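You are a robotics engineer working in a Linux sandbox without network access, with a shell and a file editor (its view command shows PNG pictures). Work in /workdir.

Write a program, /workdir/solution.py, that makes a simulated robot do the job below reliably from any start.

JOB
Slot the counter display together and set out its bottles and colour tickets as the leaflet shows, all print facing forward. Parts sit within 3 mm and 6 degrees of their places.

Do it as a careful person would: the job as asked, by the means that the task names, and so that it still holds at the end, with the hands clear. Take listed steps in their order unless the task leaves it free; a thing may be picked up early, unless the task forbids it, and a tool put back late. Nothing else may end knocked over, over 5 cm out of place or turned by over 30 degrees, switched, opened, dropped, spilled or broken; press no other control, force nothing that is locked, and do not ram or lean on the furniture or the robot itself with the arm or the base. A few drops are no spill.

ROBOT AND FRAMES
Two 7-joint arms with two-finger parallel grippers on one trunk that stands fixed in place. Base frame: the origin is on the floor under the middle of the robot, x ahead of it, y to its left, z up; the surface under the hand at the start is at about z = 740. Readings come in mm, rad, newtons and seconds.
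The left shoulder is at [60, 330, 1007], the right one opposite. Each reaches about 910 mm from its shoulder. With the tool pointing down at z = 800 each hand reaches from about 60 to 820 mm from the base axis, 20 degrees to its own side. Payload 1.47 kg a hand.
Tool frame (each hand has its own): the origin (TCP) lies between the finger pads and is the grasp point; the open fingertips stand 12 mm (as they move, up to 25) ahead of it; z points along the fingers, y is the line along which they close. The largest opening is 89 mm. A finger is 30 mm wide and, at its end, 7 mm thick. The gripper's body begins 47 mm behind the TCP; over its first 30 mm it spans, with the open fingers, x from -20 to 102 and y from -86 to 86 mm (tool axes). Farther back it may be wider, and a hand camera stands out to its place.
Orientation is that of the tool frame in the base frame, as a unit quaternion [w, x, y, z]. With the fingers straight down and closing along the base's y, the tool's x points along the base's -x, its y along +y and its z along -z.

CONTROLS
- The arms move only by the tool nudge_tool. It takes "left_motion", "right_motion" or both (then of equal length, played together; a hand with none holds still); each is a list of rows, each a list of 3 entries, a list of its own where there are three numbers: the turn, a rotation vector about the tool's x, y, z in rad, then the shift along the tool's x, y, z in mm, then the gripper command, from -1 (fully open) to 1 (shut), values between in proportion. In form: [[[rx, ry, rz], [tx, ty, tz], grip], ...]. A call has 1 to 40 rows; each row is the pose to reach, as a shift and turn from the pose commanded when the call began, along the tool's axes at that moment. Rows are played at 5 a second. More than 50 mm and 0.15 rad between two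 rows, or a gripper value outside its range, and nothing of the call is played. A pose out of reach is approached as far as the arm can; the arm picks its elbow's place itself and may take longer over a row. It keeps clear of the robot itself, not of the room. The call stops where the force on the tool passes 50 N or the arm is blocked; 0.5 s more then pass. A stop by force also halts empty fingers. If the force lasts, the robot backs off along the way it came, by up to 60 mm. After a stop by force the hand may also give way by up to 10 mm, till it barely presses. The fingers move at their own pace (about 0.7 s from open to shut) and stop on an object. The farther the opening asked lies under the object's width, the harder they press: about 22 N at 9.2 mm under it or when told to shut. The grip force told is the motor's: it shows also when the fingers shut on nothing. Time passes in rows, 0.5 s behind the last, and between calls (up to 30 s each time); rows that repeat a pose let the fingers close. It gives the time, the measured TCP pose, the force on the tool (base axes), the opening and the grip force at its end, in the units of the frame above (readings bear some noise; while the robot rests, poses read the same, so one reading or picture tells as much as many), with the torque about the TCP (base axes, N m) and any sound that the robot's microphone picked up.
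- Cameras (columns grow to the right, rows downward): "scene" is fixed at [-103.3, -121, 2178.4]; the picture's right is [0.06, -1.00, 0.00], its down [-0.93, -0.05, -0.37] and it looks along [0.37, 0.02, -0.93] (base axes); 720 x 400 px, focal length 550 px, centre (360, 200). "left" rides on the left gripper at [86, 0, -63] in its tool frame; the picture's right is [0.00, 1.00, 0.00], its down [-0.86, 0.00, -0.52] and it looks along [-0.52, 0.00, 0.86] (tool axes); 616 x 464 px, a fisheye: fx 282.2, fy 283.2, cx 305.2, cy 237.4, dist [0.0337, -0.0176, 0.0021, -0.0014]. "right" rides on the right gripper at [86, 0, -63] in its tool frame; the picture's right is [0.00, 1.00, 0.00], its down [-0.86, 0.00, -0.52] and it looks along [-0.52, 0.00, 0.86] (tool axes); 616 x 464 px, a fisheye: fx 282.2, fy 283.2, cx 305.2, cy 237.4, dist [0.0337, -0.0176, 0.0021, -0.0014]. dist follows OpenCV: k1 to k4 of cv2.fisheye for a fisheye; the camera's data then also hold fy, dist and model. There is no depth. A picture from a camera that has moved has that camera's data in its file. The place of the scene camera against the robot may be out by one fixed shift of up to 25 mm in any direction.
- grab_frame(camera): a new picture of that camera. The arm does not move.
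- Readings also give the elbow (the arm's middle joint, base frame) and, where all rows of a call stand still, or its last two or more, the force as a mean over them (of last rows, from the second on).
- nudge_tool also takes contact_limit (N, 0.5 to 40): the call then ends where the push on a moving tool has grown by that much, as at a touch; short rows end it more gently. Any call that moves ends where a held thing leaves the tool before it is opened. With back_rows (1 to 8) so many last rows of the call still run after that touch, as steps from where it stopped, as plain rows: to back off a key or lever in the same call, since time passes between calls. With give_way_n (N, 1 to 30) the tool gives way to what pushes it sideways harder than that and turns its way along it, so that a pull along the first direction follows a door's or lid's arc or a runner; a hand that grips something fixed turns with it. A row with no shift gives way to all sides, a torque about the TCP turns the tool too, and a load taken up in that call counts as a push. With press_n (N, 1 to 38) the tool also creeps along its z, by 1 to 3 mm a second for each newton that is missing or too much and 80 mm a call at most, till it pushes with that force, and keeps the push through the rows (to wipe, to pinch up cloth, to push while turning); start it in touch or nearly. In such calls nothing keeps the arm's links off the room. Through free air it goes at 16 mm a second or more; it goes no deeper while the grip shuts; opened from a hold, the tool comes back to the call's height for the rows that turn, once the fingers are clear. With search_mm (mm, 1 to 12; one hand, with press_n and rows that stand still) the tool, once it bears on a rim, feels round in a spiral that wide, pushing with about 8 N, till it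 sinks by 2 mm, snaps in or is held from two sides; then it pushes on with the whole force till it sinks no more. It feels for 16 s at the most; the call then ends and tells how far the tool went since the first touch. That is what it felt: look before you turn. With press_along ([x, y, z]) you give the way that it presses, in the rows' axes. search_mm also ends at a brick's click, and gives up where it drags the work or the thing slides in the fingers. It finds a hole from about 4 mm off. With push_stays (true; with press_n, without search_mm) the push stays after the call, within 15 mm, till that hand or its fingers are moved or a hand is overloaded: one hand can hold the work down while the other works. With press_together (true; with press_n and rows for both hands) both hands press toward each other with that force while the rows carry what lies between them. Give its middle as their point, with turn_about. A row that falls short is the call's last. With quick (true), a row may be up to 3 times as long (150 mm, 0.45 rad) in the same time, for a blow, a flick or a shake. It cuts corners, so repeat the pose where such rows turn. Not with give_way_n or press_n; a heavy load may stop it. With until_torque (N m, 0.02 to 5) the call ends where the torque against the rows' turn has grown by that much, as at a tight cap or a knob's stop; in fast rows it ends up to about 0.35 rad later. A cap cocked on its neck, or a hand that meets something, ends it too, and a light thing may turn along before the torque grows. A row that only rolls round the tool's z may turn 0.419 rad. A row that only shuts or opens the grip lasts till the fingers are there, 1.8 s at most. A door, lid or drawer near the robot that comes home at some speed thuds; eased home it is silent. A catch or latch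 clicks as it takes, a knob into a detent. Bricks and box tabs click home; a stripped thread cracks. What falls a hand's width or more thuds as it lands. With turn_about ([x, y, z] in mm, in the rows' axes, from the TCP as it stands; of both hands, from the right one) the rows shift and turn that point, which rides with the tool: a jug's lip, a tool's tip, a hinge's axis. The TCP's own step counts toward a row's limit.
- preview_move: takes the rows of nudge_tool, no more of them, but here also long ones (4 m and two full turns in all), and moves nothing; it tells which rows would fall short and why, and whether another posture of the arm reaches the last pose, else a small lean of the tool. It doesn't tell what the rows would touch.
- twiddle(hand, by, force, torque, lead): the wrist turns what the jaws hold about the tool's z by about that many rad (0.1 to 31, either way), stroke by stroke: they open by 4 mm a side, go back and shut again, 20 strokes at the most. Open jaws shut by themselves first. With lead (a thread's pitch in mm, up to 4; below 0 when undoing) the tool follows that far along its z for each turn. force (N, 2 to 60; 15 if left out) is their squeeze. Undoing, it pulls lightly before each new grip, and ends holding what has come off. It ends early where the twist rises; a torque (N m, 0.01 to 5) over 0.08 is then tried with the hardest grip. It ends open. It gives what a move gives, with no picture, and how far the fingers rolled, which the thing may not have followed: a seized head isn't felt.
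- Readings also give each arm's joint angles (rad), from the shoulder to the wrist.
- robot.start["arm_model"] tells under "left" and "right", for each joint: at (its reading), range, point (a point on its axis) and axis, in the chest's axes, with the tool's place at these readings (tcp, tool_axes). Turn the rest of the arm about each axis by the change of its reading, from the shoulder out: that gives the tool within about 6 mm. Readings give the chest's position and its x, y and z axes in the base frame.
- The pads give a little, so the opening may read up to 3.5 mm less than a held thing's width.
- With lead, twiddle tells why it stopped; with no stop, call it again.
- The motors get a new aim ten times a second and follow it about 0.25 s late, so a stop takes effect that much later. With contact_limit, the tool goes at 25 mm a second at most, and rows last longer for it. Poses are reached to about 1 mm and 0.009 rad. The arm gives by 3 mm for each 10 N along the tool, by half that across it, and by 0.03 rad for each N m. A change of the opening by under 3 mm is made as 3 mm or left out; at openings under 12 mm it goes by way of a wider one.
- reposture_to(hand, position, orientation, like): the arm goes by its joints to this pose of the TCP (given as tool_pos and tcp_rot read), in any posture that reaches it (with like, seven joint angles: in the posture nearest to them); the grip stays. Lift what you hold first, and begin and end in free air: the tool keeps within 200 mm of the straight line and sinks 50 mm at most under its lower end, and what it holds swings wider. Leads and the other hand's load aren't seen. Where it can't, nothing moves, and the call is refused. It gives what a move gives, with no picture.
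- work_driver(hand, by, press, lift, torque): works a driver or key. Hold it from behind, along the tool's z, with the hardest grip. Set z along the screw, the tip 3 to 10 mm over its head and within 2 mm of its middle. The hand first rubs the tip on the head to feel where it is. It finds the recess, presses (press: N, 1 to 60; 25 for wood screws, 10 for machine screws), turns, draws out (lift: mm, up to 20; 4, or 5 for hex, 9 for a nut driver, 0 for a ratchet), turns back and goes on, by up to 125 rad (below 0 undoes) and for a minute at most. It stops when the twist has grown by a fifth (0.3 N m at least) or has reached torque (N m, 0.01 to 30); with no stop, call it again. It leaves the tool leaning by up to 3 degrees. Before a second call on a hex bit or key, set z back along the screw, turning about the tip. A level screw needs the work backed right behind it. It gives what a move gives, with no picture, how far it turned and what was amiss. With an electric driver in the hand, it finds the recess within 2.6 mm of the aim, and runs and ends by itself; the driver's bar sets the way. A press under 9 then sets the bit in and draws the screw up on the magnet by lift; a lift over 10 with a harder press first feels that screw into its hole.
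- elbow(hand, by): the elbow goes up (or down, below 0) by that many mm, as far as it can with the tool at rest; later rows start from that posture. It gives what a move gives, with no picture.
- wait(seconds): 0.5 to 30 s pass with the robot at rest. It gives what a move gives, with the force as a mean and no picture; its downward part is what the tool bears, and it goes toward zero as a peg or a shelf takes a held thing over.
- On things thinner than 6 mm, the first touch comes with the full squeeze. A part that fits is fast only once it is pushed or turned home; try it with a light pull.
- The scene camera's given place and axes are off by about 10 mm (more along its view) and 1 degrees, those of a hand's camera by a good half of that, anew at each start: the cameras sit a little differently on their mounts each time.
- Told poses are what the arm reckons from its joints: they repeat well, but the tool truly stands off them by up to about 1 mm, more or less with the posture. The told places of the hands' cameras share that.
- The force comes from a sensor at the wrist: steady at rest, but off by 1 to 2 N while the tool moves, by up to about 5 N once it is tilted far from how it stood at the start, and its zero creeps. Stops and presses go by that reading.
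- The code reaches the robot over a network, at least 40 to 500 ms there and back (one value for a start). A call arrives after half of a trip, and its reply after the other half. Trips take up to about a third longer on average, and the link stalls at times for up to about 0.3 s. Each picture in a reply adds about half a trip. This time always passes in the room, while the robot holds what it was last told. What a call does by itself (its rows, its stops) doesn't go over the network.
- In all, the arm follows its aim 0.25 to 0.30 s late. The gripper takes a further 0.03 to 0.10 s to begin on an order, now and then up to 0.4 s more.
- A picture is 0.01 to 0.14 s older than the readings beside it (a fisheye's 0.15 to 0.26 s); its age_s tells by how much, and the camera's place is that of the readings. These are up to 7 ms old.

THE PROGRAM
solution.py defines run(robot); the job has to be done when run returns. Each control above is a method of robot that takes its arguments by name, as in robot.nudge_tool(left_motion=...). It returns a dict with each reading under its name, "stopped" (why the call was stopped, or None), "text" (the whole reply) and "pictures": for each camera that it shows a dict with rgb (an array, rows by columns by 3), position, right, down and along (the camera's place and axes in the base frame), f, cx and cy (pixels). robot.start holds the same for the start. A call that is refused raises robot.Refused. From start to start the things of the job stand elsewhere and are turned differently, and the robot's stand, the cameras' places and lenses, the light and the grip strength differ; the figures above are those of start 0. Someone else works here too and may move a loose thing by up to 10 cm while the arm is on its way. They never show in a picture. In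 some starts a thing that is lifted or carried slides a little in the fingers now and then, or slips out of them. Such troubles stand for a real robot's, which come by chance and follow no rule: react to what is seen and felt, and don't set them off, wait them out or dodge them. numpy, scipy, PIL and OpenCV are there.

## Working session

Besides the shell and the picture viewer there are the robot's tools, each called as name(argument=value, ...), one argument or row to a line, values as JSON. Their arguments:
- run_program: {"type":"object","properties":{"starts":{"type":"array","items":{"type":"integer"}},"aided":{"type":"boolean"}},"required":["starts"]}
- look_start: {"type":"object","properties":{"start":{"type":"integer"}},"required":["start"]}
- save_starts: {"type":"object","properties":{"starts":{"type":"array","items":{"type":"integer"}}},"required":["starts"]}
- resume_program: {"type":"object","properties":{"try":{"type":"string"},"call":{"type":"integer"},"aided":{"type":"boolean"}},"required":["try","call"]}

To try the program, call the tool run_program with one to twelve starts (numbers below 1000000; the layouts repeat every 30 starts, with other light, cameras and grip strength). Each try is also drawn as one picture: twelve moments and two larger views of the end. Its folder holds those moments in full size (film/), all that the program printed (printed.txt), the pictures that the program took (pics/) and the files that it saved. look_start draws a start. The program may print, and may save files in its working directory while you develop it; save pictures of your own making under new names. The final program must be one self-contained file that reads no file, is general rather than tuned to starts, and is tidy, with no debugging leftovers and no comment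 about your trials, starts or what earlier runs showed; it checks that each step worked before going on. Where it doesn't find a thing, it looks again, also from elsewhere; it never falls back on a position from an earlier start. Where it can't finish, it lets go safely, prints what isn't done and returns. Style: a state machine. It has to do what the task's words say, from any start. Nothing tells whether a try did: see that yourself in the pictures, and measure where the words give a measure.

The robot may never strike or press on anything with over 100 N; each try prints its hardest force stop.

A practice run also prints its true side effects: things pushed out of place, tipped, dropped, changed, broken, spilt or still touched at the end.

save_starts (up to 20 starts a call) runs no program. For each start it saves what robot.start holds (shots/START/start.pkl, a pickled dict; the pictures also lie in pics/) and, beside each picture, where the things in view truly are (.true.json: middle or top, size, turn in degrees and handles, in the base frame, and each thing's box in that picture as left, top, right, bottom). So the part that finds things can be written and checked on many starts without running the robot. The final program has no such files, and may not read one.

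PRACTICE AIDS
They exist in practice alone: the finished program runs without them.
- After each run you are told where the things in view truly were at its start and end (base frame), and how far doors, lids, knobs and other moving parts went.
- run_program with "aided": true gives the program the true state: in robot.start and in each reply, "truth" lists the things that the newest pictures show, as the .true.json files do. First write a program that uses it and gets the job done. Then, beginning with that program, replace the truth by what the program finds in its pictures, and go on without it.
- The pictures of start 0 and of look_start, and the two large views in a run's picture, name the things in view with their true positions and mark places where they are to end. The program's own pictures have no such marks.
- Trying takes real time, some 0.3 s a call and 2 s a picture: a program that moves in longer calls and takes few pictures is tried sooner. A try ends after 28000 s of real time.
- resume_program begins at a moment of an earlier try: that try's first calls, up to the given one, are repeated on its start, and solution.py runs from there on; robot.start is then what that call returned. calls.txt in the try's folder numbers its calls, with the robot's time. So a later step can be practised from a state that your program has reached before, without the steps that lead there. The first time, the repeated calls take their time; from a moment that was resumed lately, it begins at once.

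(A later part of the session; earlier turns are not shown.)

```bash
cd /workdir; sed -n 1,420p src/e_job.py
```

```text
# ---------------------------------------------------------------- the job

# How far off a thing may be before it is fitted: shifts and turns in its own frame.
FIXED = np.array([.01, .01, .01, 1e-5, 1e-5, 1e-5])
FIRM = np.array([.8, .8, .8, .01, .01, .01])
LOOSE = np.array([4, 4, 4, .04, .04, .04])
RESTING = {'panel': (4, 1.5, .7, .04, .004, .01), 'strip': (1, 4, .7, .003, .04, .006),
           'tier': (5, 5, 1, .01, .005, .04), 'bottle': (5, 5, 1, .006, .006, .001),
           'ticket': (.6, 4, .6, .01, .06, .03), 'lying': (1, 5, 5, .1, .02, .001)}
SEATED = {'panel': (.5, .4, .4, .025, .002, .005), 'tier': (.6, 1.5, .6, .003, .01, .004)}
HOLDER_STAGES = {'panel': [(10, 'y')], 'strip': [(10, 'x')], 'ticket': [(10, 'x')]}
SLIDING = np.array([3, .5, 4, .006, .05, .005])
MOST_TRIES, MOST_TROUBLES, SEAT_PLAY, PLAIN, SURE = 9, 60, 3.3, .68, .78


def probes(ways):
    """Offsets (x, y) to try when a thing does not go in."""
    steps = [(0, 0)]
    for size in (1, 2, 3.2) if ways == 'x' else (.7, 1.4, 2.1):
        steps += [(s * size, 0) for s in (1, -1) if 'x' in ways] + [(0, s * size) for s in (1, -1) if 'y' in ways]
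        steps += [(s * size * .8, t * size * .8) for s in (1, -1) for t in (1, -1) if ways == 'xy' and size < 1]
    return np.array(steps)


class Job:
    """The state machine: each state is a method that returns the next state."""

    def __init__(self, robot):
        self.link = Link(robot)
        self.left, self.right = self.arms = Arm(self.link, 'left'), Arm(self.link, 'right')
        self.base, self.room = Thing('base', 'base', base_shape(), 'white'), None
        self.things, self.places = [], []
        self.place, self.grasp, self.origin, self.target = None, None, None, None
        self.troubles, self.reviews, self.variant = 0, 0, 0
        panels = [self.add(Thing(f'{name} side panel', 'panel', panel_shape(), 'teal'), (PANEL_X, y, -12), [(12, 'xy')])
                  for name, y in (('left', SIDE), ('right', -SIDE))]
        for name, height, colour, x, top, notch, line_of_print in (
                ('middle rail', 32, 'green', -20.5, 46, 30, None), ('rear rail', 32, 'green', 39.5, 82, 66, None),
                ('front sign', 44, 'pink', -70, 46, 30, (30, 80, 4.5)), ('header sign', 160, 'pink', 66.5, 142, 111.8, (141, 80, 7))):
            self.add(Thing(name, 'strip', strip_shape(height, colour), colour, lettering=line_of_print), (PANEL_X + x, 0, notch - 28),
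                     [(top - notch + 16, 'y'), (top - notch, 'x')], panels, (x, 0, top))
        self.sign, self.header = self.things[-2:]
        tiers = {colour: self.add(Thing(f'{colour} tier', 'tier', tier_shape(colour), colour), (PANEL_X + x, 0, step - 12),
                                  [(18, 'xy')], panels, (x, 0, step + 18))
                 for colour, x, step in (('cream', -37.5, 46), ('gold', 22.5, 82))}
        for size, radius, height, tier, x, z in (('tall', 18.5, 127, 'gold', 22.5, 82), ('small', 16, 104, 'cream', -37.5, 46)):
            for colour, y in zip(ORDER, COLUMNS):
                self.add(Thing(f'{size} {colour} bottle', 'bottle', bottle_shape(radius, height, colour), colour, 2 * radius),
                         (PANEL_X + x, y, z - POCKET_DEPTH), [(POCKET_DEPTH, 'xy')], [tiers[tier]])
        for colour, y in zip(ORDER, COLUMNS):
            self.add(Thing(f'{colour} ticket', 'ticket', ticket_shape(colour), colour, lettering=(22, 11, 3)),
                     (TICKET_X, y, -TICKET_DEPTH), [(TICKET_DEPTH, 'x')])

    def add(self, thing, seat, *more):
        self.things.append(thing)
        self.places.append(Place(thing, shift(*seat), *more))
        return thing

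    def run(self, state):
        while state:
            DEV.state(self, state)  #DEV
            try:
                state = state()
            except Trouble as trouble:
                DEV.note('TROUBLE', trouble)  #DEV
                self.troubles += 1
                state = self.recover if self.troubles < MOST_TROUBLES else self.stop

    # ---- the room

    def other(self, arm):
        return self.right if arm is self.left else self.left

    def place_of(self, thing):
        return self.places[self.things.index(thing)]

    def missing(self):
        """What has to be looked for; pale things come last, since glare makes others look like them."""
        things = [thing for thing in self.things if thing.pose is None and not thing.given_up]
        return sorted(things, key=lambda thing: thing.colour in ('white', 'cream'))

    def solids(self, *but):
        """The things of the kit that are known, and their holders."""
        things = [thing.boxes() for thing in [self.base, *self.things] if thing.pose is not None and thing not in but]
        return joined(*things, placed(self.room, HOLDERS))

    def obstacles(self, *but):
        """What a hand must keep clear of; where a missing thing may be counts as filled."""
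        if self.room is None:
            return blocks((150, 1200, -900, 900, 700, 1010), (-900, 1200, -900, -520, 0, 1600))
        room, missing = [MAT, TABLE, WALL, LEAFLET, CLOTH], self.missing()
        if any(thing.kind in ('bottle', 'panel') or thing.last_pose is not None for thing in missing):
            room.append(blocks((-247, 450, -678, 680, TABLE_Z, 125)))
        if self.header in missing:
            room.append(blocks((-40, 130, 140, 440, TABLE_Z, 145)))
        return joined(self.solids(*but, *[arm.load for arm in self.arms]), placed(self.room, joined(*room)))

    def body(self, arm):
        return joined(arm.boxes(), *([arm.load.boxes()] if arm.load else []))

    def surroundings(self, arm, margin=20):
        return joined(self.obstacles(), grown(self.body(self.other(arm)), margin))

    def planner(self, place):
        return Planner(self.arms, place, place.goal(self.base), self.obstacles(place.thing))

    def make_room(self, arm, poses):
        """Sends the other hand home if it is near one of the poses. Returns whether it is out of their way."""
        def gap():
            return min(clearance(arm.boxes(pose), self.other(arm).boxes(), 70) for pose in poses)

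        if gap() < 70:
            self.go_home(self.other(arm))
        return gap() > 15

    def travel(self, arm, goal, opening=None):
        """Takes a hand to a pose, sending the other one home if it is in the way. Returns whether there was a way."""
        if arm.gap(goal, self.other(arm).boxes(), opening) > 20 and arm.go(goal, self.surroundings(arm), opening):
            return True
        self.go_home(self.other(arm))
        return arm.gap(goal, self.other(arm).boxes(), opening) > 12 and arm.go(goal, self.surroundings(arm, 10), opening)

    def go_home(self, arm):
        """Takes an empty hand to its rest if there is a way, if need be after the other hand."""
        def went(arm):
            return not arm.load and (apart(arm.pose, arm.rest)[0] < 10 or arm.go(arm.rest, self.surroundings(arm, 5)))

        return went(arm) or not arm.load and went(self.other(arm)) and went(arm)

    # ---- looking

    def snap(self, *arms):
        self.link.call('wait', seconds=.5)
        robot = joined(*[arm.boxes() for arm in self.arms])
        views = [View(self.link.call('grab_frame', camera=arm.name)['pictures'][arm.name], arm.camera, robot) for arm in arms]
        DEV.views(views)  #DEV
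        return views

    def look(self, arm, focus, azimuth, slope, distance, roll=None, screens=joined()):
        """A picture of the focus from about the wished direction, in a list that is empty if there is no way there."""
        obstacles, screens, tried = self.surroundings(arm), joined(screens, self.other(arm).boxes()[12:]), 0
        for pose in viewpoints(arm, focus, azimuth, slope, distance, roll)[:600]:
            if not hidden(carried(pose, CAMERA_PLACE), np.array([focus]), screens)[0] and arm.gap(pose, obstacles) >= 22:
                if arm.go(pose, obstacles):
                    return self.snap(arm)
                tried += 1
                if tried > 5:
                    break
        return []

    def tour(self, arm, sights):
        """Pictures of points of the work place, each given with its direction and distance."""
        self.go_home(self.other(arm))
        return [view for point, *how in sights for view in self.look(arm, carried(self.room, point), *how)]

    def look_round(self, point, distance):
        """Pictures of a point from above and from several sides, by the hands that are near enough."""
        arms = sorted(self.arms, key=lambda arm: np.linalg.norm(arm.shoulder - point))
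        arms, local = arms[:1 + (np.linalg.norm(arms[1].shoulder - point) < 900)], carried(inverse(self.room), point)
        sights = [[(0, 82), (45, 50), (-45, 50)], [(0, 55), (-50, 45)]]
        return [view for arm, ways in list(zip(arms, sights))[::-1]
                for view in self.tour(arm, [(local, arm.bearing(point) + arm.side * aside, slope, distance) for aside, slope in ways])]

    def floored(self, points):
        """Points of the work place, each put on whatever is there to lie on."""
        points = points * [1, 1, 0] + [0, 0, TABLE_Z]
        for boxes, height in ((MAT, MAT_Z), (self.base.shape.boxes, 0)):
            points[inside(points * [1, 1, 0] + boxes[0, 0] * [0, 0, 1], grown(boxes, 12)), 2] = height
        return points

    def below(self, point):
        """The point of the table under a point."""
        return carried(self.room, carried(inverse(self.room), point) * [1, 1, 0] + TABLE_Z * UP)

    def ground(self, xs, ys):
        """Points of a grid over the work place, but not behind the leaflet."""
        points = self.floored(lattice(np.eye(4), xs, ys)[:, :3, 3])
        return points[(points[:, 0] < 200) | (points[:, 1] > -140)]

    def grounded(self, thing):
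        """The thing's pose, set on the ground if it is nearly there."""
        middle = carried(inverse(self.room), thing.middle())
        above = middle[2] - self.floored(middle[None])[0, 2] - (thing.diameter / 2 if thing.lies() else thing.shape.middle[2])
        return raised(thing.pose, -above * (abs(above) < 10))

    def scattered(self, thing, views, step, attitudes):
        """Poses all over the table in which the thing would show its colour."""
        points = self.ground(np.arange(-245, 300, step), np.arange(-670, 560, step))
        middle = carried(attitudes[0], thing.shape.middle)
        points = points[tinted(views, thing.colour, carried(self.room, points + [0, 0, middle[2]]))]
        poses = np.tile(np.array(attitudes)[:, None], (1, len(points), 1, 1))
        poses[..., :3, 3] += points
        return self.room @ poses.reshape(-1, 4, 4)

    def guesses(self, thing, views, fallen):
        """Yields sets of poses that the thing may have, with their coarseness; fallen adds the lying ones."""
        if thing.kind == 'bottle':
            yield self.scattered(thing, views, 4, [np.eye(4)]), 3.5
            if fallen:
                lying = shift(0, 0, thing.diameter / 2) @ turn('y', 90) @ shift(0, 0, -thing.shape.height / 2)
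                yield self.scattered(thing, views, 6, [turn('z', yaw) @ lying for yaw in range(0, 180, 12)]), 5
        elif thing.kind == 'tier':
            yield self.scattered(thing, views, 7, [turn('z', yaw) for yaw in range(-90, 90, 4)]), 6
        else:
            holders, xs, ys, attitudes = {
                'panel': (PANEL_HOLDERS, around(30, 3), [0], [turn('x', lean) for lean in (-4, -2, 0, 2, 4)]),
                'strip': (STRIP_HOLDERS, [0], around(36, 3), [turn('y', lean) for lean in (-5, -3, -1.5, 0, 1.5, 3, 5)]),
                'ticket': (TICKET_HOLDERS, [0], around(8, 2), [turn('y', lean) for lean in (-6, 0, 6)])}[thing.kind]
            taken = [other.pose[:3, 3] for other in self.things if other.pose is not None and other.kind == thing.kind]
            for holder in (self.room @ holder for holder in holders):
                if not any((abs(carried(inverse(holder), foot)) < (max(xs) + 8, max(ys) + 8, 8)).all() for foot in taken):
                    yield lattice(holder, xs, ys, attitudes), 2
        place = self.place_of(thing)
        if place.tries and all(taker.done for taker in place.takers):
            yield np.array([raised(place.goal(self.base), height) for height in range(0, round(place.depth) + 4, 2)]), 2

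    def best_fit(self, thing, views, options, anchors=None):
        """Fits the thing from each option (seed, doubt, pivot), and leaves it at the best.

        The first option is favoured, and so is its attitude. Returns the share of the outline that was found.
        """
        results, start = [], {other: other.pose for other in anchors or {}}
        for seed, doubt, pivot in options:
            for other, pose in {**start, thing: seed}.items():
                other.pose = pose
            doubts = {**(anchors or {}), thing: np.array(doubt)}
            hits, count = fit(views, doubts, self.solids, pivots={thing: pivot})[thing]
            twist = 90 - abs(90 - apart(thing.pose, options[0][0])[1])
            score = hits - .4 * count - (5 + .03 * count) * bool(results) - (twist / 3) ** 2
            if not results or share_of(hits, count) > results[0][1] + .04:
                results.append((score, share_of(hits, count), {other: other.pose for other in doubts}))
        _, share, poses = max(results, key=lambda result: result[0])
        for other, pose in poses.items():
            other.pose = pose
        return share

    def confirm(self, thing, views):
        """Measures again a thing that should be about where it was. Returns the share of its outline found."""
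        if thing.astray:
            return self.best_fit(thing, views, [(thing.pose, 2 * FIRM, thing.pose)])
        doubt = np.array(RESTING['lying' if thing.lies() else thing.kind], float)
        if abs(carried(inverse(self.room), thing.pose[:3, 3])[2] - MAT_Z) > 10 and thing.kind != 'bottle':
            doubt = np.maximum(doubt, FIRM)
        seeds = [thing.pose]
        if thing.kind in ('panel', 'strip'):
            leans = [thing.pose @ turn('x' if thing.kind == 'panel' else 'y', lean) for lean in around(8, .5)]
            seeds += likeliest(views, thing, np.array(leans), 2, self.solids(thing), 1)
        share = self.best_fit(thing, views, [(seed, doubt, seed) for seed in seeds])
        if thing.kind in ('tier', 'bottle'):
            seeds = [self.grounded(thing)]
            if thing.kind == 'tier' or thing.lies():
                length, middle = np.eye(3)[2 if thing.lies() else 1], frame(thing.middle())
                for spin in (0, 180) if thing.lies() else (0,):
                    slides = [middle @ turn('z', spin) @ inverse(middle) @ seeds[0] @ frame(length * step) for step in around(36, 2)]
                    seeds += likeliest(views, thing, np.array(slides), 2, self.solids(thing), 2)
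            share = self.best_fit(thing, views, [(seed, doubt, seed) for seed in seeds])
        return share

    def orient(self, thing, views):
        """Of the poses in which a fallen thing looks much the same, gives it the one that its outline and print agree with."""
        def agreement(pose):
            thing.pose = pose
            hits, count = fit(views, {thing: FIRM}, self.solids, (2.5, 2))[thing]
            return hits - .4 * count

        quarters = range(0, 360, 90) if thing.kind == 'ticket' else (0,)
        same, flipped = thing.turned(np.eye(4), turn('y', 180))
        thing.pose = flipped if thing.kind not in ('panel', 'ticket') and agreement(flipped) > agreement(same) + 2 else same
        if thing.lettering:
            poses = thing.turned(*[turn('z', face) @ turn('x', quarter) for face in (0, 180) for quarter in quarters])
            plain = [lettering(views, thing, pose, self.solids(thing)) for pose in poses]
            DEV.note('print', thing.name, [value and round(100 * value) for value in plain])  #DEV
            unseen = .05 if thing.kind == 'ticket' else .03
            thing.pose = poses[np.argmax([(unseen if value is None else value) + .005 * (k == 0) for k, value in enumerate(plain)])]

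    def fit_fallen(self, thing, views, poses):
        """Fits a thing of any attitude near the best of the poses. Returns the share of its outline that was found."""
        results = [(0, 0, None)]
        for thing.pose in homed(views, thing, poses, self.solids(thing), 4) if len(poses) else ():
            self.orient(thing, views)
            hits, count = fit(views, {thing: LOOSE}, self.solids)[thing]
            results.append((hits - .4 * count, share_of(hits, count), thing.pose))
        _, share, thing.pose = max(results, key=lambda result: result[0])
        return share

    def locate(self, thing, views, enough, span):
        """Searches the views for a thing whose place is not known; enough is the share of outline needed.

        With a span it may also be lying, and within that of its last place it may have fallen in any way.
        """
        found, others = [(0, None, False)], self.solids(thing)
        for poses, depth in self.guesses(thing, views, span > 0):
            seeds = likeliest(views, thing, poses, depth, others, 20 if depth > 2 else 1)
            for seed in [seed for seed in seeds if clearance(placed(seed, thing.shape.core), others) > -5][:4]:
                if max(result[0] for result in found) < SURE:
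                    thing.pose = seed
                    found.append((self.confirm(thing, views), thing.pose, False))
                    thing.pose = None
            if max(result[0] for result in found) > PLAIN:
                break
        if span and thing.last_pose is not None and max(result[0] for result in found) < SURE:
            barred = joined(grown(others, 3), placed(self.room, joined(LEAFLET, *[CLOTH] * (thing.colour == 'teal'))))
            poses = tumbled(views, thing, self.below(thing.last_place()), span, grown(others, -.5), barred)
            found.append((self.fit_fallen(thing, views, poses) - .06, thing.pose, True))
        share, pose, astray = max(found, key=lambda result: result[0])
        thing.pose, thing.astray = (pose, astray) if share > enough else (None, False)
        if share > enough:
            thing.vouched = thing.last_pose is not None and np.linalg.norm(thing.middle() - thing.last_place()) < 4
        DEV.found(self, thing, [round(f[0], 2) * (-1) ** f[2] for f in found[1:]]) if span or share > enough else 0  #DEV

    def locate_missing(self, views, enough, span=130):
        """Takes first what is plainly there, so that it cannot be mistaken for the rest."""
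        for thing in self.missing():
            self.locate(thing, views, PLAIN if thing.last_pose is None else SURE, 0)
        for thing in self.missing():
            self.locate(thing, views, enough, span)

    def take_stock(self, views, enough, span):
        """Notes what has gone and what is there; a fallen thing counts as found only after a closer look."""
        sought = self.missing()
        DEV.dump(self, 'stock', views, sought)  #DEV
        self.locate_missing(views, enough, span)
        unfound = self.missing()
        self.recheck([thing for thing in self.things if thing not in sought], views)
        if self.missing() != unfound:
            sought += [thing for thing in self.missing() if thing not in sought]
            self.locate_missing(views, enough, span)
        for thing in sought:
            if thing.astray:
                closer = views[-4:] + self.look_round(thing.middle(), 220)
                before = thing.pose  #DEV
                share = self.fit_fallen(thing, closer, np.array([thing.pose]))
                DEV.fitted(self, 'close', closer, [thing], share, before) if share else 0  #DEV
                thing.vouched = thing.astray = share > .62
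                thing.pose = thing.pose if thing.astray else None

    def recheck(self, things, views):
        """Marks as missing the things that the views should show where they were last seen, and do not."""
        for thing in things:
            if thing.pose is not None and not thing.vouched:
                pose = thing.pose
                hits, count = fit(views, {thing: LOOSE / 2}, self.solids, (4, 2.5, 2))[thing]
                thing.pose = pose
                if count > 30 and hits < .25 * count:
                    DEV.note('NOTE gone', thing.name, round(hits), count)  #DEV
                    thing.lose()

    def anchors(self):
        """The base and the things that take the present one, set back into their seats: they tie the views to the display."""
        for taker in self.place.takers:
            seat = self.place_of(taker).goal(self.base)
            off = inverse(seat) @ taker.pose
            taker.pose = seat @ (turn('x', np.degrees(off[2, 1])) if taker.kind == 'panel' else shift(0, off[1, 3], 0))
        return {self.base: FIXED, **{taker: np.array(SEATED[taker.kind]) for taker in self.place.takers}}

    def read_marks(self, views):
        """Gives each colour the column that the base marks with it."""
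        marks = carried(self.base.pose, [[(MARK_X, y + along, 0) for along in around(12, 4)] for y in COLUMNS])
        seen = {colour: np.zeros(len(COLUMNS)) for colour in ORDER}
        for view, colour in itertools.product(views, ORDER):
            match = view.match(colour) * (view.rgb.mean(2) if colour == 'white' else 1)
            seen[colour] += (sample(match, view.project(marks)) * view.shows(view.project(marks))).mean(1)
        order = max(itertools.permutations(ORDER), key=lambda order: sum(seen[colour][k] for k, colour in enumerate(order)) + (order == ORDER))
        DEV.note('marks' if order == ORDER else 'NOTE marks', order, {colour: seen[colour].round(1) for colour in ORDER})  #DEV
        for place in self.places:
            if place.thing.kind in ('bottle', 'ticket'):
                place.seat[1, 3] = COLUMNS[order.index(place.thing.colour)]

    # ---- states: getting ready

    def raise_arms(self):
        for arm in self.arms:
            arm.asked_opening = 30
            self.link.call('elbow', hand=arm.name, by=300)
            arm.play(line(arm.pose, raised(arm.pose, max(0, arm.rest[2, 3] - arm.pose[2, 3])), 20))
        for arm in self.arms:
            arm.straighten(arm.rest)
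        return self.find_base

    def spot_base(self, view, near, span, step):
        """The base's pose by one view alone, within span of a pose; None if it is not plainly seen."""
        poses = lattice(near, around(span, step), around(span, step), [turn('z', .55 * step * k) for k in range(-2, 3)])
        found = [(PLAIN, None)]
        for seed in likeliest([view], self.base, poses, .9 * step, joined(), 3):
            if step > 5:
                seed = self.spot_base(view, seed, 24, 4)
            if seed is not None:
                self.base.pose, doubts = seed, {self.base: np.array([15, 15, 6, .004, .004, .08])}
                found.append((share_of(*fit([view], doubts, lambda thing: joined(), (8, 5, 3, 2))[self.base]), self.base.pose))
        DEV.note('base', step, [round(r[0], 2) for r in found[1:]]) if step > 5 else 0  #DEV
        return max(found, key=lambda result: result[0])[1]

    def find_base(self):
        self.room = None
        for arm in self.arms:
            arm.camera.mount = np.eye(4)
        sights = [(self.left, 580, 50), (self.right, 580, 50), (self.left, 480, 150), (self.right, 680, -100)]
        for arm, x, y in np.roll(sights, -self.troubles, 0):
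            focus = np.array([x, y, 766.])
            for view in self.look(arm, focus, arm.bearing(focus), 62, 420):
                self.room = self.base.pose = self.spot_base(view, frame(focus), 250, 10)
            if self.room is not None:
                return self.survey
            self.go_home(arm)
        print('the base was not found')
        return self.stop

    def survey(self):
        """Calibrates both cameras on the base, at first without the ticket slots, which are much like the marks by them.

        Then it finds every part.
        """
        close, wide = [], []
        for arm, sights in ((self.left, [((-160, 0, 0), -20, 52, 260), ((-60, 290, 0), 0, 52, 320), ((0, 290, 0), -30, 78, 340)]),
                            (self.right, [((-140, -60, 0), 30, 55, 280), ((20, -200, 50), 50, 45, 300),
                                          ((-90, -280, 20), 10, 80, 340), ((-40, -460, 0), -10, 68, 340)])):
            bearing = arm.bearing(self.room[:3, 3])
            close += self.tour(arm, [((0, 0, 0), bearing, slope, distance, 180 - arm.side * roll) for slope, distance, roll in
```

```bash
cd /workdir; sed -n 420,830p src/e_job.py
```

```text
            close += self.tour(arm, [((0, 0, 0), bearing, slope, distance, 180 - arm.side * roll) for slope, distance, roll in
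                                     ((72, 270, -90), (55, 260, -10), (80, 300, 70), (55, 250, 130))])
            wide += self.tour(arm, sights)
        spotted = [self.spot_base(view, self.room, 32, 4) for view in close]
        self.base.pose = screw(np.median([unscrew(pose) for pose in spotted + [self.room] if pose is not None], axis=0))
        doubts = {self.base: np.array([8, 8, 5, .002, .002, .02])}
        for self.base.shape, reaches in ((base_shape(columns=()), (14, 9, 6, 4, 3, 2)), (base_shape(), (2, 2))):
            share = share_of(*fit(close + wide, doubts, lambda thing: joined(), reaches, mounts=True)[self.base])
        if share < .75:
            raise Trouble('the cameras do not agree on the base')
        self.room = self.base.pose
        self.locate_missing(wide, .55)
        fit(close + wide, doubts, self.solids, (2, 2), mounts=True)
        self.room = self.base.pose
        DEV.calibrated(self, share, close, wide)  #DEV
        self.read_marks(close)
        return self.choose

    def search(self):
        """Looks for what is missing: where it was last, and then from further places each time."""
        right = [((-90, -280, 20), 10, 78, 340), ((-60, -520, 0), -20, 75, 300), ((-40, -480, 0), -30, 50, 300)]
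        left = [((-90, 280, 0), 0, 75, 340), ((40, 300, 0), -10, 58, 320), ((-120, 40, 0), -30, 62, 300)]
        far = [((200, 250, 0), -10, 60, 300), ((180, 0, 0), -30, 62, 320), ((60, 480, 0), 20, 65, 320)]
        middle = [((-120, -60, 0), 30, 62, 300), ((150, -150, 0), 20, 65, 320), ((0, 0, 0), 40, 70, 320)]
        rounds, first, views = [(self.right, right), (self.right, middle), (self.left, left), (self.left, far)], self.missing()[0], []
        if first.kind in ('strip', 'tier'):
            rounds = rounds[2:] + rounds[1::-1]
        for thing in self.missing():
            if thing.pose is None and thing.last_pose is not None:
                self.take_stock(self.look_round(self.below(thing.last_place()), 300), .55, 130)
        for (arm, sights), enough in zip(rounds * 2, (.55, .5, .5, .5, .45, .42, .42)):
            if self.missing():
                views = views[-3:] * (enough < .5) + self.tour(arm, sights)
                self.take_stock(views, enough, 260)
        for thing in self.missing():
            print(f'the {thing.name} was not found')
            thing.given_up = True
        return self.choose

    # ---- states: one thing

    def choose(self):
        """Takes up the next step of the leaflet, or what has to come before it."""
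        if self.missing():
            return self.search
        for place in self.places:
            if place.thing.pose is not None and place.tries and not place.thing.done:
                place.thing.done = place.is_filled(self.base)
        todo = [place for place in self.places if not place.thing.done and not place.thing.given_up
                and all(taker.done for taker in place.takers)]
        if not todo:
            return self.review
        alike = [place for place in todo if place.takers == todo[0].takers and place.thing.kind == 'bottle']
        place = min(alike, key=lambda place: (place.tries // 3, place.thing.lies()), default=todo[0])
        place.tries += 1
        if place.tries > MOST_TRIES:
            place.thing.given_up = True
            return self.choose
        thing, loose = place.thing, [other.thing for other in self.places if other is not place and other.thing.pose is not None
                                     and not other.thing.given_up and other.misfit(self.base)[0] > 20]
        in_the_way = [other for other in loose if clearance(other.boxes(), placed(self.base.pose, DISPLAY)) < 0
                      or (thing, other) == (self.sign, self.header) and not thing.astray and clearance(thing.boxes(), other.boxes(), 45) < 45]
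        if in_the_way or thing.kind == 'bottle' and thing.lies() or thing.kind == 'ticket' and thing.astray:
            self.place = self.spare_place((in_the_way + [thing])[0])
        else:
            self.place = place
        self.variant = (place.tries - 1) // 2
        return self.approach

    def spare_place(self, thing):
        """The free holder or spot of the mat where a thing is easiest to set down for the time being."""
        def is_free(spot):
            boxes = placed(self.room @ spot, thing.shape.boxes)
            if not holders:
                return clearance(boxes, self.solids(thing), 45) >= 45
            return all(clearance(boxes, other.boxes(), 45) >= (45 if thing is self.header and other is self.sign else 3)
                       for other in self.things if other.pose is not None and other is not thing)

        holders = {'panel': PANEL_HOLDERS, 'strip': STRIP_HOLDERS, 'ticket': TICKET_HOLDERS}.get(thing.kind)
        spots = holders or [shift(*point) for point in self.ground(np.arange(-190, 150, 45), np.arange(-400, 401, 45)) if point[2] == MAT_Z]
        spots = [self.room @ spot for spot in spots if is_free(spot)]
        spots.sort(key=lambda spot: np.linalg.norm(spot[:3, 3] - thing.middle()))
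        places = [Place(thing, inverse(self.base.pose) @ spot, HOLDER_STAGES.get(thing.kind, []), final=False) for spot in spots[:25]]
        if not places:
            raise Trouble(f'there is no room for the {thing.name}')
        return min(places, key=lambda place: min([grasp.cost for grasp in self.planner(place).direct(1)], default=np.inf))

    def approach(self):
        """Brings a hand to the thing, and makes sure that it and its neighbours are still there."""
        thing, goal, planner, count = self.place.thing, self.place.goal(self.base), self.planner(self.place), 6 + 3 * self.variant
        grasps = planner.direct(count)
        if thing.astray or thing.lies():
            grasps = [grasp for grasp in grasps if grasp.cost < 18 or not thing.astray]
            grasps += [chain[0] for chain in planner.relays(count)] if len(grasps) < count else []
        for grasp in grasps[3 * self.variant:] + grasps[:3 * self.variant]:
            arm, poses = grasp.arm, [grasp.taking(thing)] + ([] if grasp.spin is None else [grasp.giving(goal)])
            hover = perch(arm, poses[0], 50, self.obstacles(), grasp.opening, 10, grasp.way(thing))
            if hover is not None and self.make_room(arm, poses):
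                DEV.plan(self, grasp, goal, grasps)  #DEV
                if self.travel(arm, hover, grasp.opening):
                    break
        else:
            raise Trouble(f'there is no way to grasp the {thing.name}')
        self.grasp, views, before = grasp, self.snap(arm), thing.pose
        share = self.confirm(thing, views)
        DEV.fitted(self, 'hover', views, [thing], share, before)  #DEV
        if share < .35:
            thing.pose = before
            if not thing.vouched:
                thing.lose()
        self.recheck([other for other in self.things if other is not thing and not other.done and other.pose is not None
                      and np.linalg.norm(other.middle() - hover[:3, 3]) < 260], views)
        if self.missing() or apart(thing.pose, before)[0] > 8 or self.place.final and self.place.is_filled(self.base):
            return self.choose
        return self.take

    def take(self):
        """Shuts the fingers on the thing and lifts it; at a fallen one they first feel for what it lies on."""
        thing, grasp, arm = self.place.thing, self.grasp, self.grasp.arm
        pose, way, thing.vouched = grasp.taking(thing), grasp.way(thing), False
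        if arm.feel(arm.eased(raised(pose, 32, way)), 4, 5) or arm.feel(raised(pose, 12, way), 3, 4):
            return self.back_off
        if arm.feel(*((raised(pose, -2.5, way), 3, 1.5) if thing.astray else (pose, 3, 3))):
            DEV.note('floor', (arm.pose - pose)[:3, 3] @ way)  #DEV
            if not thing.astray or (arm.pose - pose)[:3, 3] @ way > 5:
                return self.back_off
            pose = raised(arm.aim, max(0, tip_length(grasp.width) - tip_length(grasp.opening) - .4), way)
        arm.set_fingers(0, pose)
        DEV.note('closed', arm.read('opening'), grasp.width, arm.read('wrist_force'))  #DEV
        if abs(arm.read('opening') - grasp.width + 1) > 3.5:
            return self.back_off
        self.origin, others = thing.pose, self.solids(thing)
        lift = next((height for height in range(14, 70, 6) if clearance(placed(raised(thing.pose, height), thing.shape.boxes), others) > 3), 14)
        arm.load, arm.grip, arm.width = thing, grasp.grip, arm.read('opening')
        if arm.feel(raised(pose, lift), 10, 4) and arm.feel(raised(pose, lift), 18, 2):
            arm.feel(pose, 3, 2)
            arm.load = None
            return self.back_off
        return self.carry

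    def back_off(self):
        """Leaves a thing that could not be taken, to look at it afresh."""
        DEV.note('NOTE back off', self.place.thing.name)  #DEV
        arm = self.grasp.arm
        arm.set_fingers(self.grasp.opening)
        if self.place.thing.astray:
            arm.feel(arm.eased(backed(arm.aim, 40)), 10, 4)
        self.rise(arm)
        self.place.thing.lose()
        return self.choose

    def rise(self, arm):
        """Feels a hand's way up into free air."""
        arm.sag = 0
        for _ in range(6):
            if arm.gap(arm.pose, self.obstacles()) > 8 or arm.feel(arm.eased(raised(arm.aim, 18)), 10, 4):
                break

    def hold_out(self):
        """Brings the held thing to where the other hand can take it. Returns the grasp for that hand."""
        giver, planner = self.grasp.arm, self.planner(self.place)
        self.grasp.grip, self.grasp.cost = giver.grip, 0
        chains = planner.relays(4 + self.place.tries, self.grasp)
        for chain in chains[self.place.tries // 2:] + chains[:self.place.tries // 2]:
            pose = planner.meeting(*chain[:2])[1] @ giver.grip
            if max(apart(pose, giver.pose)) < .5 or self.travel(giver, pose):
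                return chain[1]
        raise Trouble(f'there is no way to hand the {self.place.thing.name} over')

    def present(self):
        """Shows the thing to the other hand, which is to take it by a better grip."""
        giver, thing = self.grasp.arm, self.place.thing
        taker, thing.astray, giver.sag = self.other(giver), True, SAG / 2
        self.go_home(taker)
        self.hold_out()
        focus, distance = thing.middle(), 150 + thing.shape.half.max()
        views = self.snap(giver) + [view for aside, slope in ((-35, 55), (35, 35)) for view in self.look(
            taker, focus, taker.bearing(focus) + aside, slope, distance, screens=joined(self.solids(thing)))]
        if self.measure_held(views) > .35:
            self.orient(thing, views)
            giver.grip = inverse(thing.pose) @ giver.pose
        thing.pose, giver.sag = giver.pose @ inverse(giver.grip), 0
        return self.receive

    def receive(self):
        """The free hand takes hold; the other one lets go only when it has."""
        giver, thing = self.grasp.arm, self.place.thing
        taker, grasp = self.other(giver), self.hold_out()
        hover, retreat = backed(thing.pose @ grasp.grip, grasp.stand_off(thing, self.grasp)), self.grasp.stand_off(thing, grasp)
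        if not taker.go(hover, self.surroundings(taker, 8), grasp.opening):
            raise Trouble(f'the {taker.name} hand does not get to the {thing.name}')
        taker.settle(hover)
        if self.best_fit(thing, self.snap(*self.arms), [(thing.pose, 1.5 * FIRM, giver.pose)]) > .35:
            giver.grip = inverse(thing.pose) @ giver.pose
        pose = giver.pose @ inverse(giver.grip) @ grasp.grip
        met = taker.feel(backed(pose, 30), 3, 5) or taker.feel(pose, 3, 3)
        if not met or apart(taker.pose, pose)[0] < 3:
            taker.set_fingers(0)
        DEV.note('received', met, apart(taker.pose, pose), taker.read('opening'), grasp.width, taker.read('wrist_force'))  #DEV
        if abs(taker.read('opening') - grasp.width + 1) > 3.5:
            taker.set_fingers(grasp.opening)
            taker.feel(hover, 8, 4)
            raise Trouble(f'the {taker.name} hand did not get hold of the {thing.name}')
        giver.load, taker.load, taker.grip, taker.width, self.grasp = None, thing, grasp.grip, taker.read('opening'), grasp
        giver.set_fingers(giver.width + 10)
        giver.feel(backed(giver.aim, retreat), 5, 5)
        self.go_home(giver)
        return self.carry

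    def carry(self):
        """Brings the thing over its place, if possible so high that it may slide in the fingers on the way."""
        arm, place = self.grasp.arm, self.place
        if self.grasp.spin is None:
            return self.present
        self.target = place.goal(self.base) @ turn('z', self.grasp.spin)
        for arm.sag in (SAG, SAG / 2, 0):
            hover = perch(arm, self.target @ arm.grip, place.depth + 18 + arm.sag, self.obstacles(), None, 9)
            if hover is not None and self.travel(arm, hover):
                return self.align
        raise Trouble(f'there is no way to the place of the {place.thing.name}')

    def measure_held(self, views):
        """Fits the thing in the fingers, where it may have slid, together with its takers."""
        arm, thing = self.grasp.arm, self.place.thing
        pads, wide = arm.pose @ shift(0, 0, tip_length(arm.width) - 10), min(self.place.tries, 2)
        up, doubt = square_to(pads[:3, 1], UP), SLIDING + self.grasp.odd * np.eye(6)[3] * .04
        slides = [raised(pads, -drop, up) @ shift(x, 0, 0) @ turn('y', angle) @ turn('x', roll) @ inverse(pads) @ thing.pose
                  for x in around(4 * wide, 4) for drop in range(-4 * wide, 37, 4) for angle in around(9 * wide, 3)
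                  for roll in around(5 * self.grasp.odd, 5)]
        seeds = likeliest(views, thing, np.array(slides), 3, self.solids(thing), 2)
        before = thing.pose  #DEV
        share = self.best_fit(thing, views, [(thing.pose, FIRM, thing.pose)] + [(seed, doubt, pads) for seed in seeds], self.anchors())
        DEV.fitted(self, 'held', views, [thing, self.base, *self.place.takers], share, before)  #DEV
        return share

    def align(self):
        """The free hand looks at the thing and its place, from other sides at each try."""
        arm, place, thing, watcher = self.grasp.arm, self.place, self.place.thing, self.other(self.grasp.arm)
        focus, small = carried(self.target, (0, 0, place.depth + 22)), thing.kind in ('bottle', 'ticket')
        azimuths = [(-40,) if small else (-72, -20), (-60, -5), (-85, -35)][(place.tries - 1) % 3]
        distance = {'panel': 240, 'bottle': 240, 'ticket': 180}.get(thing.kind, 280)
        views = [view for azimuth in azimuths for view in self.look(watcher, focus, azimuth * watcher.side, 36, distance, screens=self.solids(thing))]
        views += self.snap(arm) if thing.kind not in ('panel', 'strip') or not views else []
        if self.measure_held(views) < .35:
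            thing.pose = arm.pose @ inverse(arm.grip)
            if place.tries % 3 == 1:
                raise Trouble(f'the {thing.name} is not seen in the fingers')
        before = thing.pose
        if thing.astray:
            self.orient(thing, views)
        arm.grip, arm.sag = inverse(thing.pose) @ arm.pose, 0
        self.target = place.goal(self.base) @ turn('z', self.grasp.spin)
        seated = self.target @ arm.grip
        if apart(before, thing.pose)[1] > 45 or place.final and (arm.strain(seated) == np.inf or clearance(arm.boxes(seated), self.obstacles()) < -4):
            return self.put_back
        return self.insert

    def stand(self):
        """Where the held thing's foot is from its seat."""
        return self.place.thing.pose[:3, 3] - self.target[:3, 3]

    def lower(self, offset, height, force, step):
        """Steers the held thing's foot to a point over its seat. Returns whether it met something."""
        arm = self.grasp.arm
        axes = (self.target @ arm.grip)[:3, :3]
        lever = axes @ arm.asked_axes.T @ (arm.pose - self.place.thing.pose)[:3, 3]
        met = arm.feel(frame(self.target[:3, 3] + [*offset, height] + lever, axes), force, step)
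        DEV.lowered(self, height, offset, met)  #DEV
        return met

    def wriggle(self, offset):
        """Finds the way on for a thing that has caught on an edge. Returns the offset that lets it pass."""
        caught = self.stand()[2]
        ways = min(self.place.stages, key=lambda stage: abs(stage[0] - caught))[1]
        for probe in probes(ways):
            there = offset + probe
            if probe.any() and ways == 'x':
                self.lower(self.stand()[:2], caught - .7, 6, 1)
                self.lower(there, caught - .7, 4, .4)
                there = np.array([self.stand()[0], offset[1]])
            elif probe.any():
                self.lower(self.stand()[:2], caught + 1.8, 5, 2)
                self.lower(there, caught + 1.2, 5, 2)
            if not self.lower(there, caught - 3.5, 2.5 if probe.any() else 4, .9) or self.stand()[2] < max(SEAT_PLAY, caught - 2):
                return there
        raise Trouble(f'the {self.place.thing.name} does not go in')

    def insert(self):
        """Feels the thing down into its seat."""
        arm, place, offset = self.grasp.arm, self.place, np.zeros(2)
        if arm.feel(arm.eased(raised(self.target @ arm.grip, place.depth + 14)), 3, 4):
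            raise Trouble(f'the {place.thing.name} met something over its place')
        arm.settle(raised(self.target @ arm.grip, place.depth + 9))
        marks = [(place.depth + 5, 2)]
        for height, _ in [*place.stages, (0, '')]:
            marks += [(height + 2, 2.5), (height - 2.5, .9)]
        for height, step in marks:
            while height < self.stand()[2] - .5 and self.lower(offset, height, 2.5, step):
                if self.stand()[2] < SEAT_PLAY or not place.stages:
                    return self.release
                offset = self.wriggle(offset)
        if not self.lower(offset, -9, 2.5, .9):
            raise Trouble(f'nothing bears the {place.thing.name}')
        return self.release

    def release(self):
        """Lets go; a long thing could have turned in the fingers, so a picture has to show both its ends down."""
        arm, place, thing = self.grasp.arm, self.place, self.place.thing
        if place.entry:
            aside = carried(inverse(self.base.pose @ place.seat), thing.pose[:3, 3])[1]
            if abs(aside) > 1:
                arm.feel(shift(*self.base.pose[:3, 1] * -aside) @ arm.aim, 3, 1)
        if thing.kind in ('panel', 'strip', 'tier') and self.measure_held(self.snap(self.other(arm))) > .45:
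            ends = thing.shape.points[thing.shape.points[:, 2] < 13]
            if (carried(inverse(self.target) @ thing.pose, ends) - ends)[:, 2].max() > 5:
                arm.grip = inverse(thing.pose) @ arm.pose
                raise Trouble(f'the {thing.name} is not down in its seat')
        thing.pose, others, here = self.target, self.obstacles(), arm.aim
        room = [(min(1.5, clearance(arm.boxes(shift(-back, 0, 0) @ here, arm.width + more), others)) - back / 9, more, back)
                for more in (5.5, 8) + (11,) * (thing.kind != 'tier') for back in (0, 1.5)]
        _, more, back = max(room)
        arm.load, thing.astray, here = None, False, shift(-back, 0, 0) @ here
        arm.set_fingers(arm.width + more, here)
        return self.withdraw

    def withdraw(self):
        arm = self.grasp.arm
        here = arm.aim
        arm.feel(raised(here, 16), 6, 4)
        hover = perch(arm, here, 45, self.obstacles(), None, 10)
        if hover is None or arm.feel(arm.eased(raised(here, 34)), 6, 5) or arm.feel(hover, 6, 5):
            self.rise(arm)
        return self.inspect

    def inspect(self):
        """Checks that the thing stays where it belongs."""
        place, thing, views = self.place, self.place.thing, self.snap(*self.arms)
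        heights = np.array([raised(self.target, height) for height in np.arange(0, place.depth + 4, 3)])
        seeds = likeliest(views, thing, heights, 2.5, self.solids(thing), 1)
        options = [(self.target, SEATED.get(thing.kind, FIRM), self.target)] + [(seed, LOOSE, seed) for seed in seeds]
        share = self.best_fit(thing, views, options, self.anchors()) if place.final else self.confirm(thing, views)
        DEV.fitted(self, 'inspect', views, [thing, self.base, *place.takers], share, self.target)  #DEV
        DEV.note('misfit', *np.round(place.misfit(self.base), 2))  #DEV
        if share < .35:
            thing.lose()
        for arm in self.arms:
            arm.snags = []
        return self.choose

    # ---- states: trouble and the end

    def recover(self):
        """Gets the hands into free air, and goes on from what is then in them."""
        if self.room is None or self.place is None:
            return self.raise_arms
        for arm in self.arms:
            if arm.load and not arm.holds():
                arm.load.lose()
                arm.load = None
                arm.set_fingers(arm.width + 8)
            self.rise(arm)
        if self.grasp and self.grasp.arm.load:
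            if self.place.tries % 3 == 0 and self.place.final:
                return self.put_back
            self.place.tries += 1
            return self.carry if self.place.tries <= MOST_TRIES else self.stop
        for arm in self.arms:
            self.go_home(arm)
        return self.choose

    def put_back(self):
        """Gets a new grip on a thing that will not go in: where it came from or, if it had fallen, with the other hand."""
        thing = self.place.thing
        self.grasp.spin = None if thing.astray else 0
        if not thing.astray:
            self.place = Place(thing, inverse(self.base.pose) @ self.origin, HOLDER_STAGES.get(thing.kind, []), final=False)
        return self.carry

    def review(self):
        """Looks the whole display over, and once more takes up what is not as it should be."""
        self.reviews += 1
        views = self.tour(self.left, [((-20, 20, 60), -25, 40, 300)]) + self.tour(self.right, [((-20, -20, 60), 25, 40, 300)])
        DEV.review(self, views)  #DEV
        self.recheck(self.things, views)
        if self.reviews > 1 or all(thing.done for thing in self.things):
            return self.stop
        for place in self.places:
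            place.thing.given_up, place.tries = False, min(place.tries, MOST_TRIES - 3)
        return self.choose

    def stop(self):
        """Sets down what is still held, takes the hands away and tells how the job stands."""
        for arm in self.arms:
            try:
                if arm.load:
                    arm.feel(raised(arm.pose, -150), 3, 4)
                    arm.load = None
                    arm.set_fingers(arm.width + 10)
                    self.rise(arm)
                self.go_home(arm)
            except Trouble as trouble:
                print(f'trouble: {trouble}')
        undone = [thing.name for thing in self.things if not thing.done]
        print('not done: ' + ', '.join(undone) if undone else 'the display is complete')
        DEV.finish(self)  #DEV
        return None


def run(robot):
    job = Job(robot)
    job.run(job.raise_arms)
```

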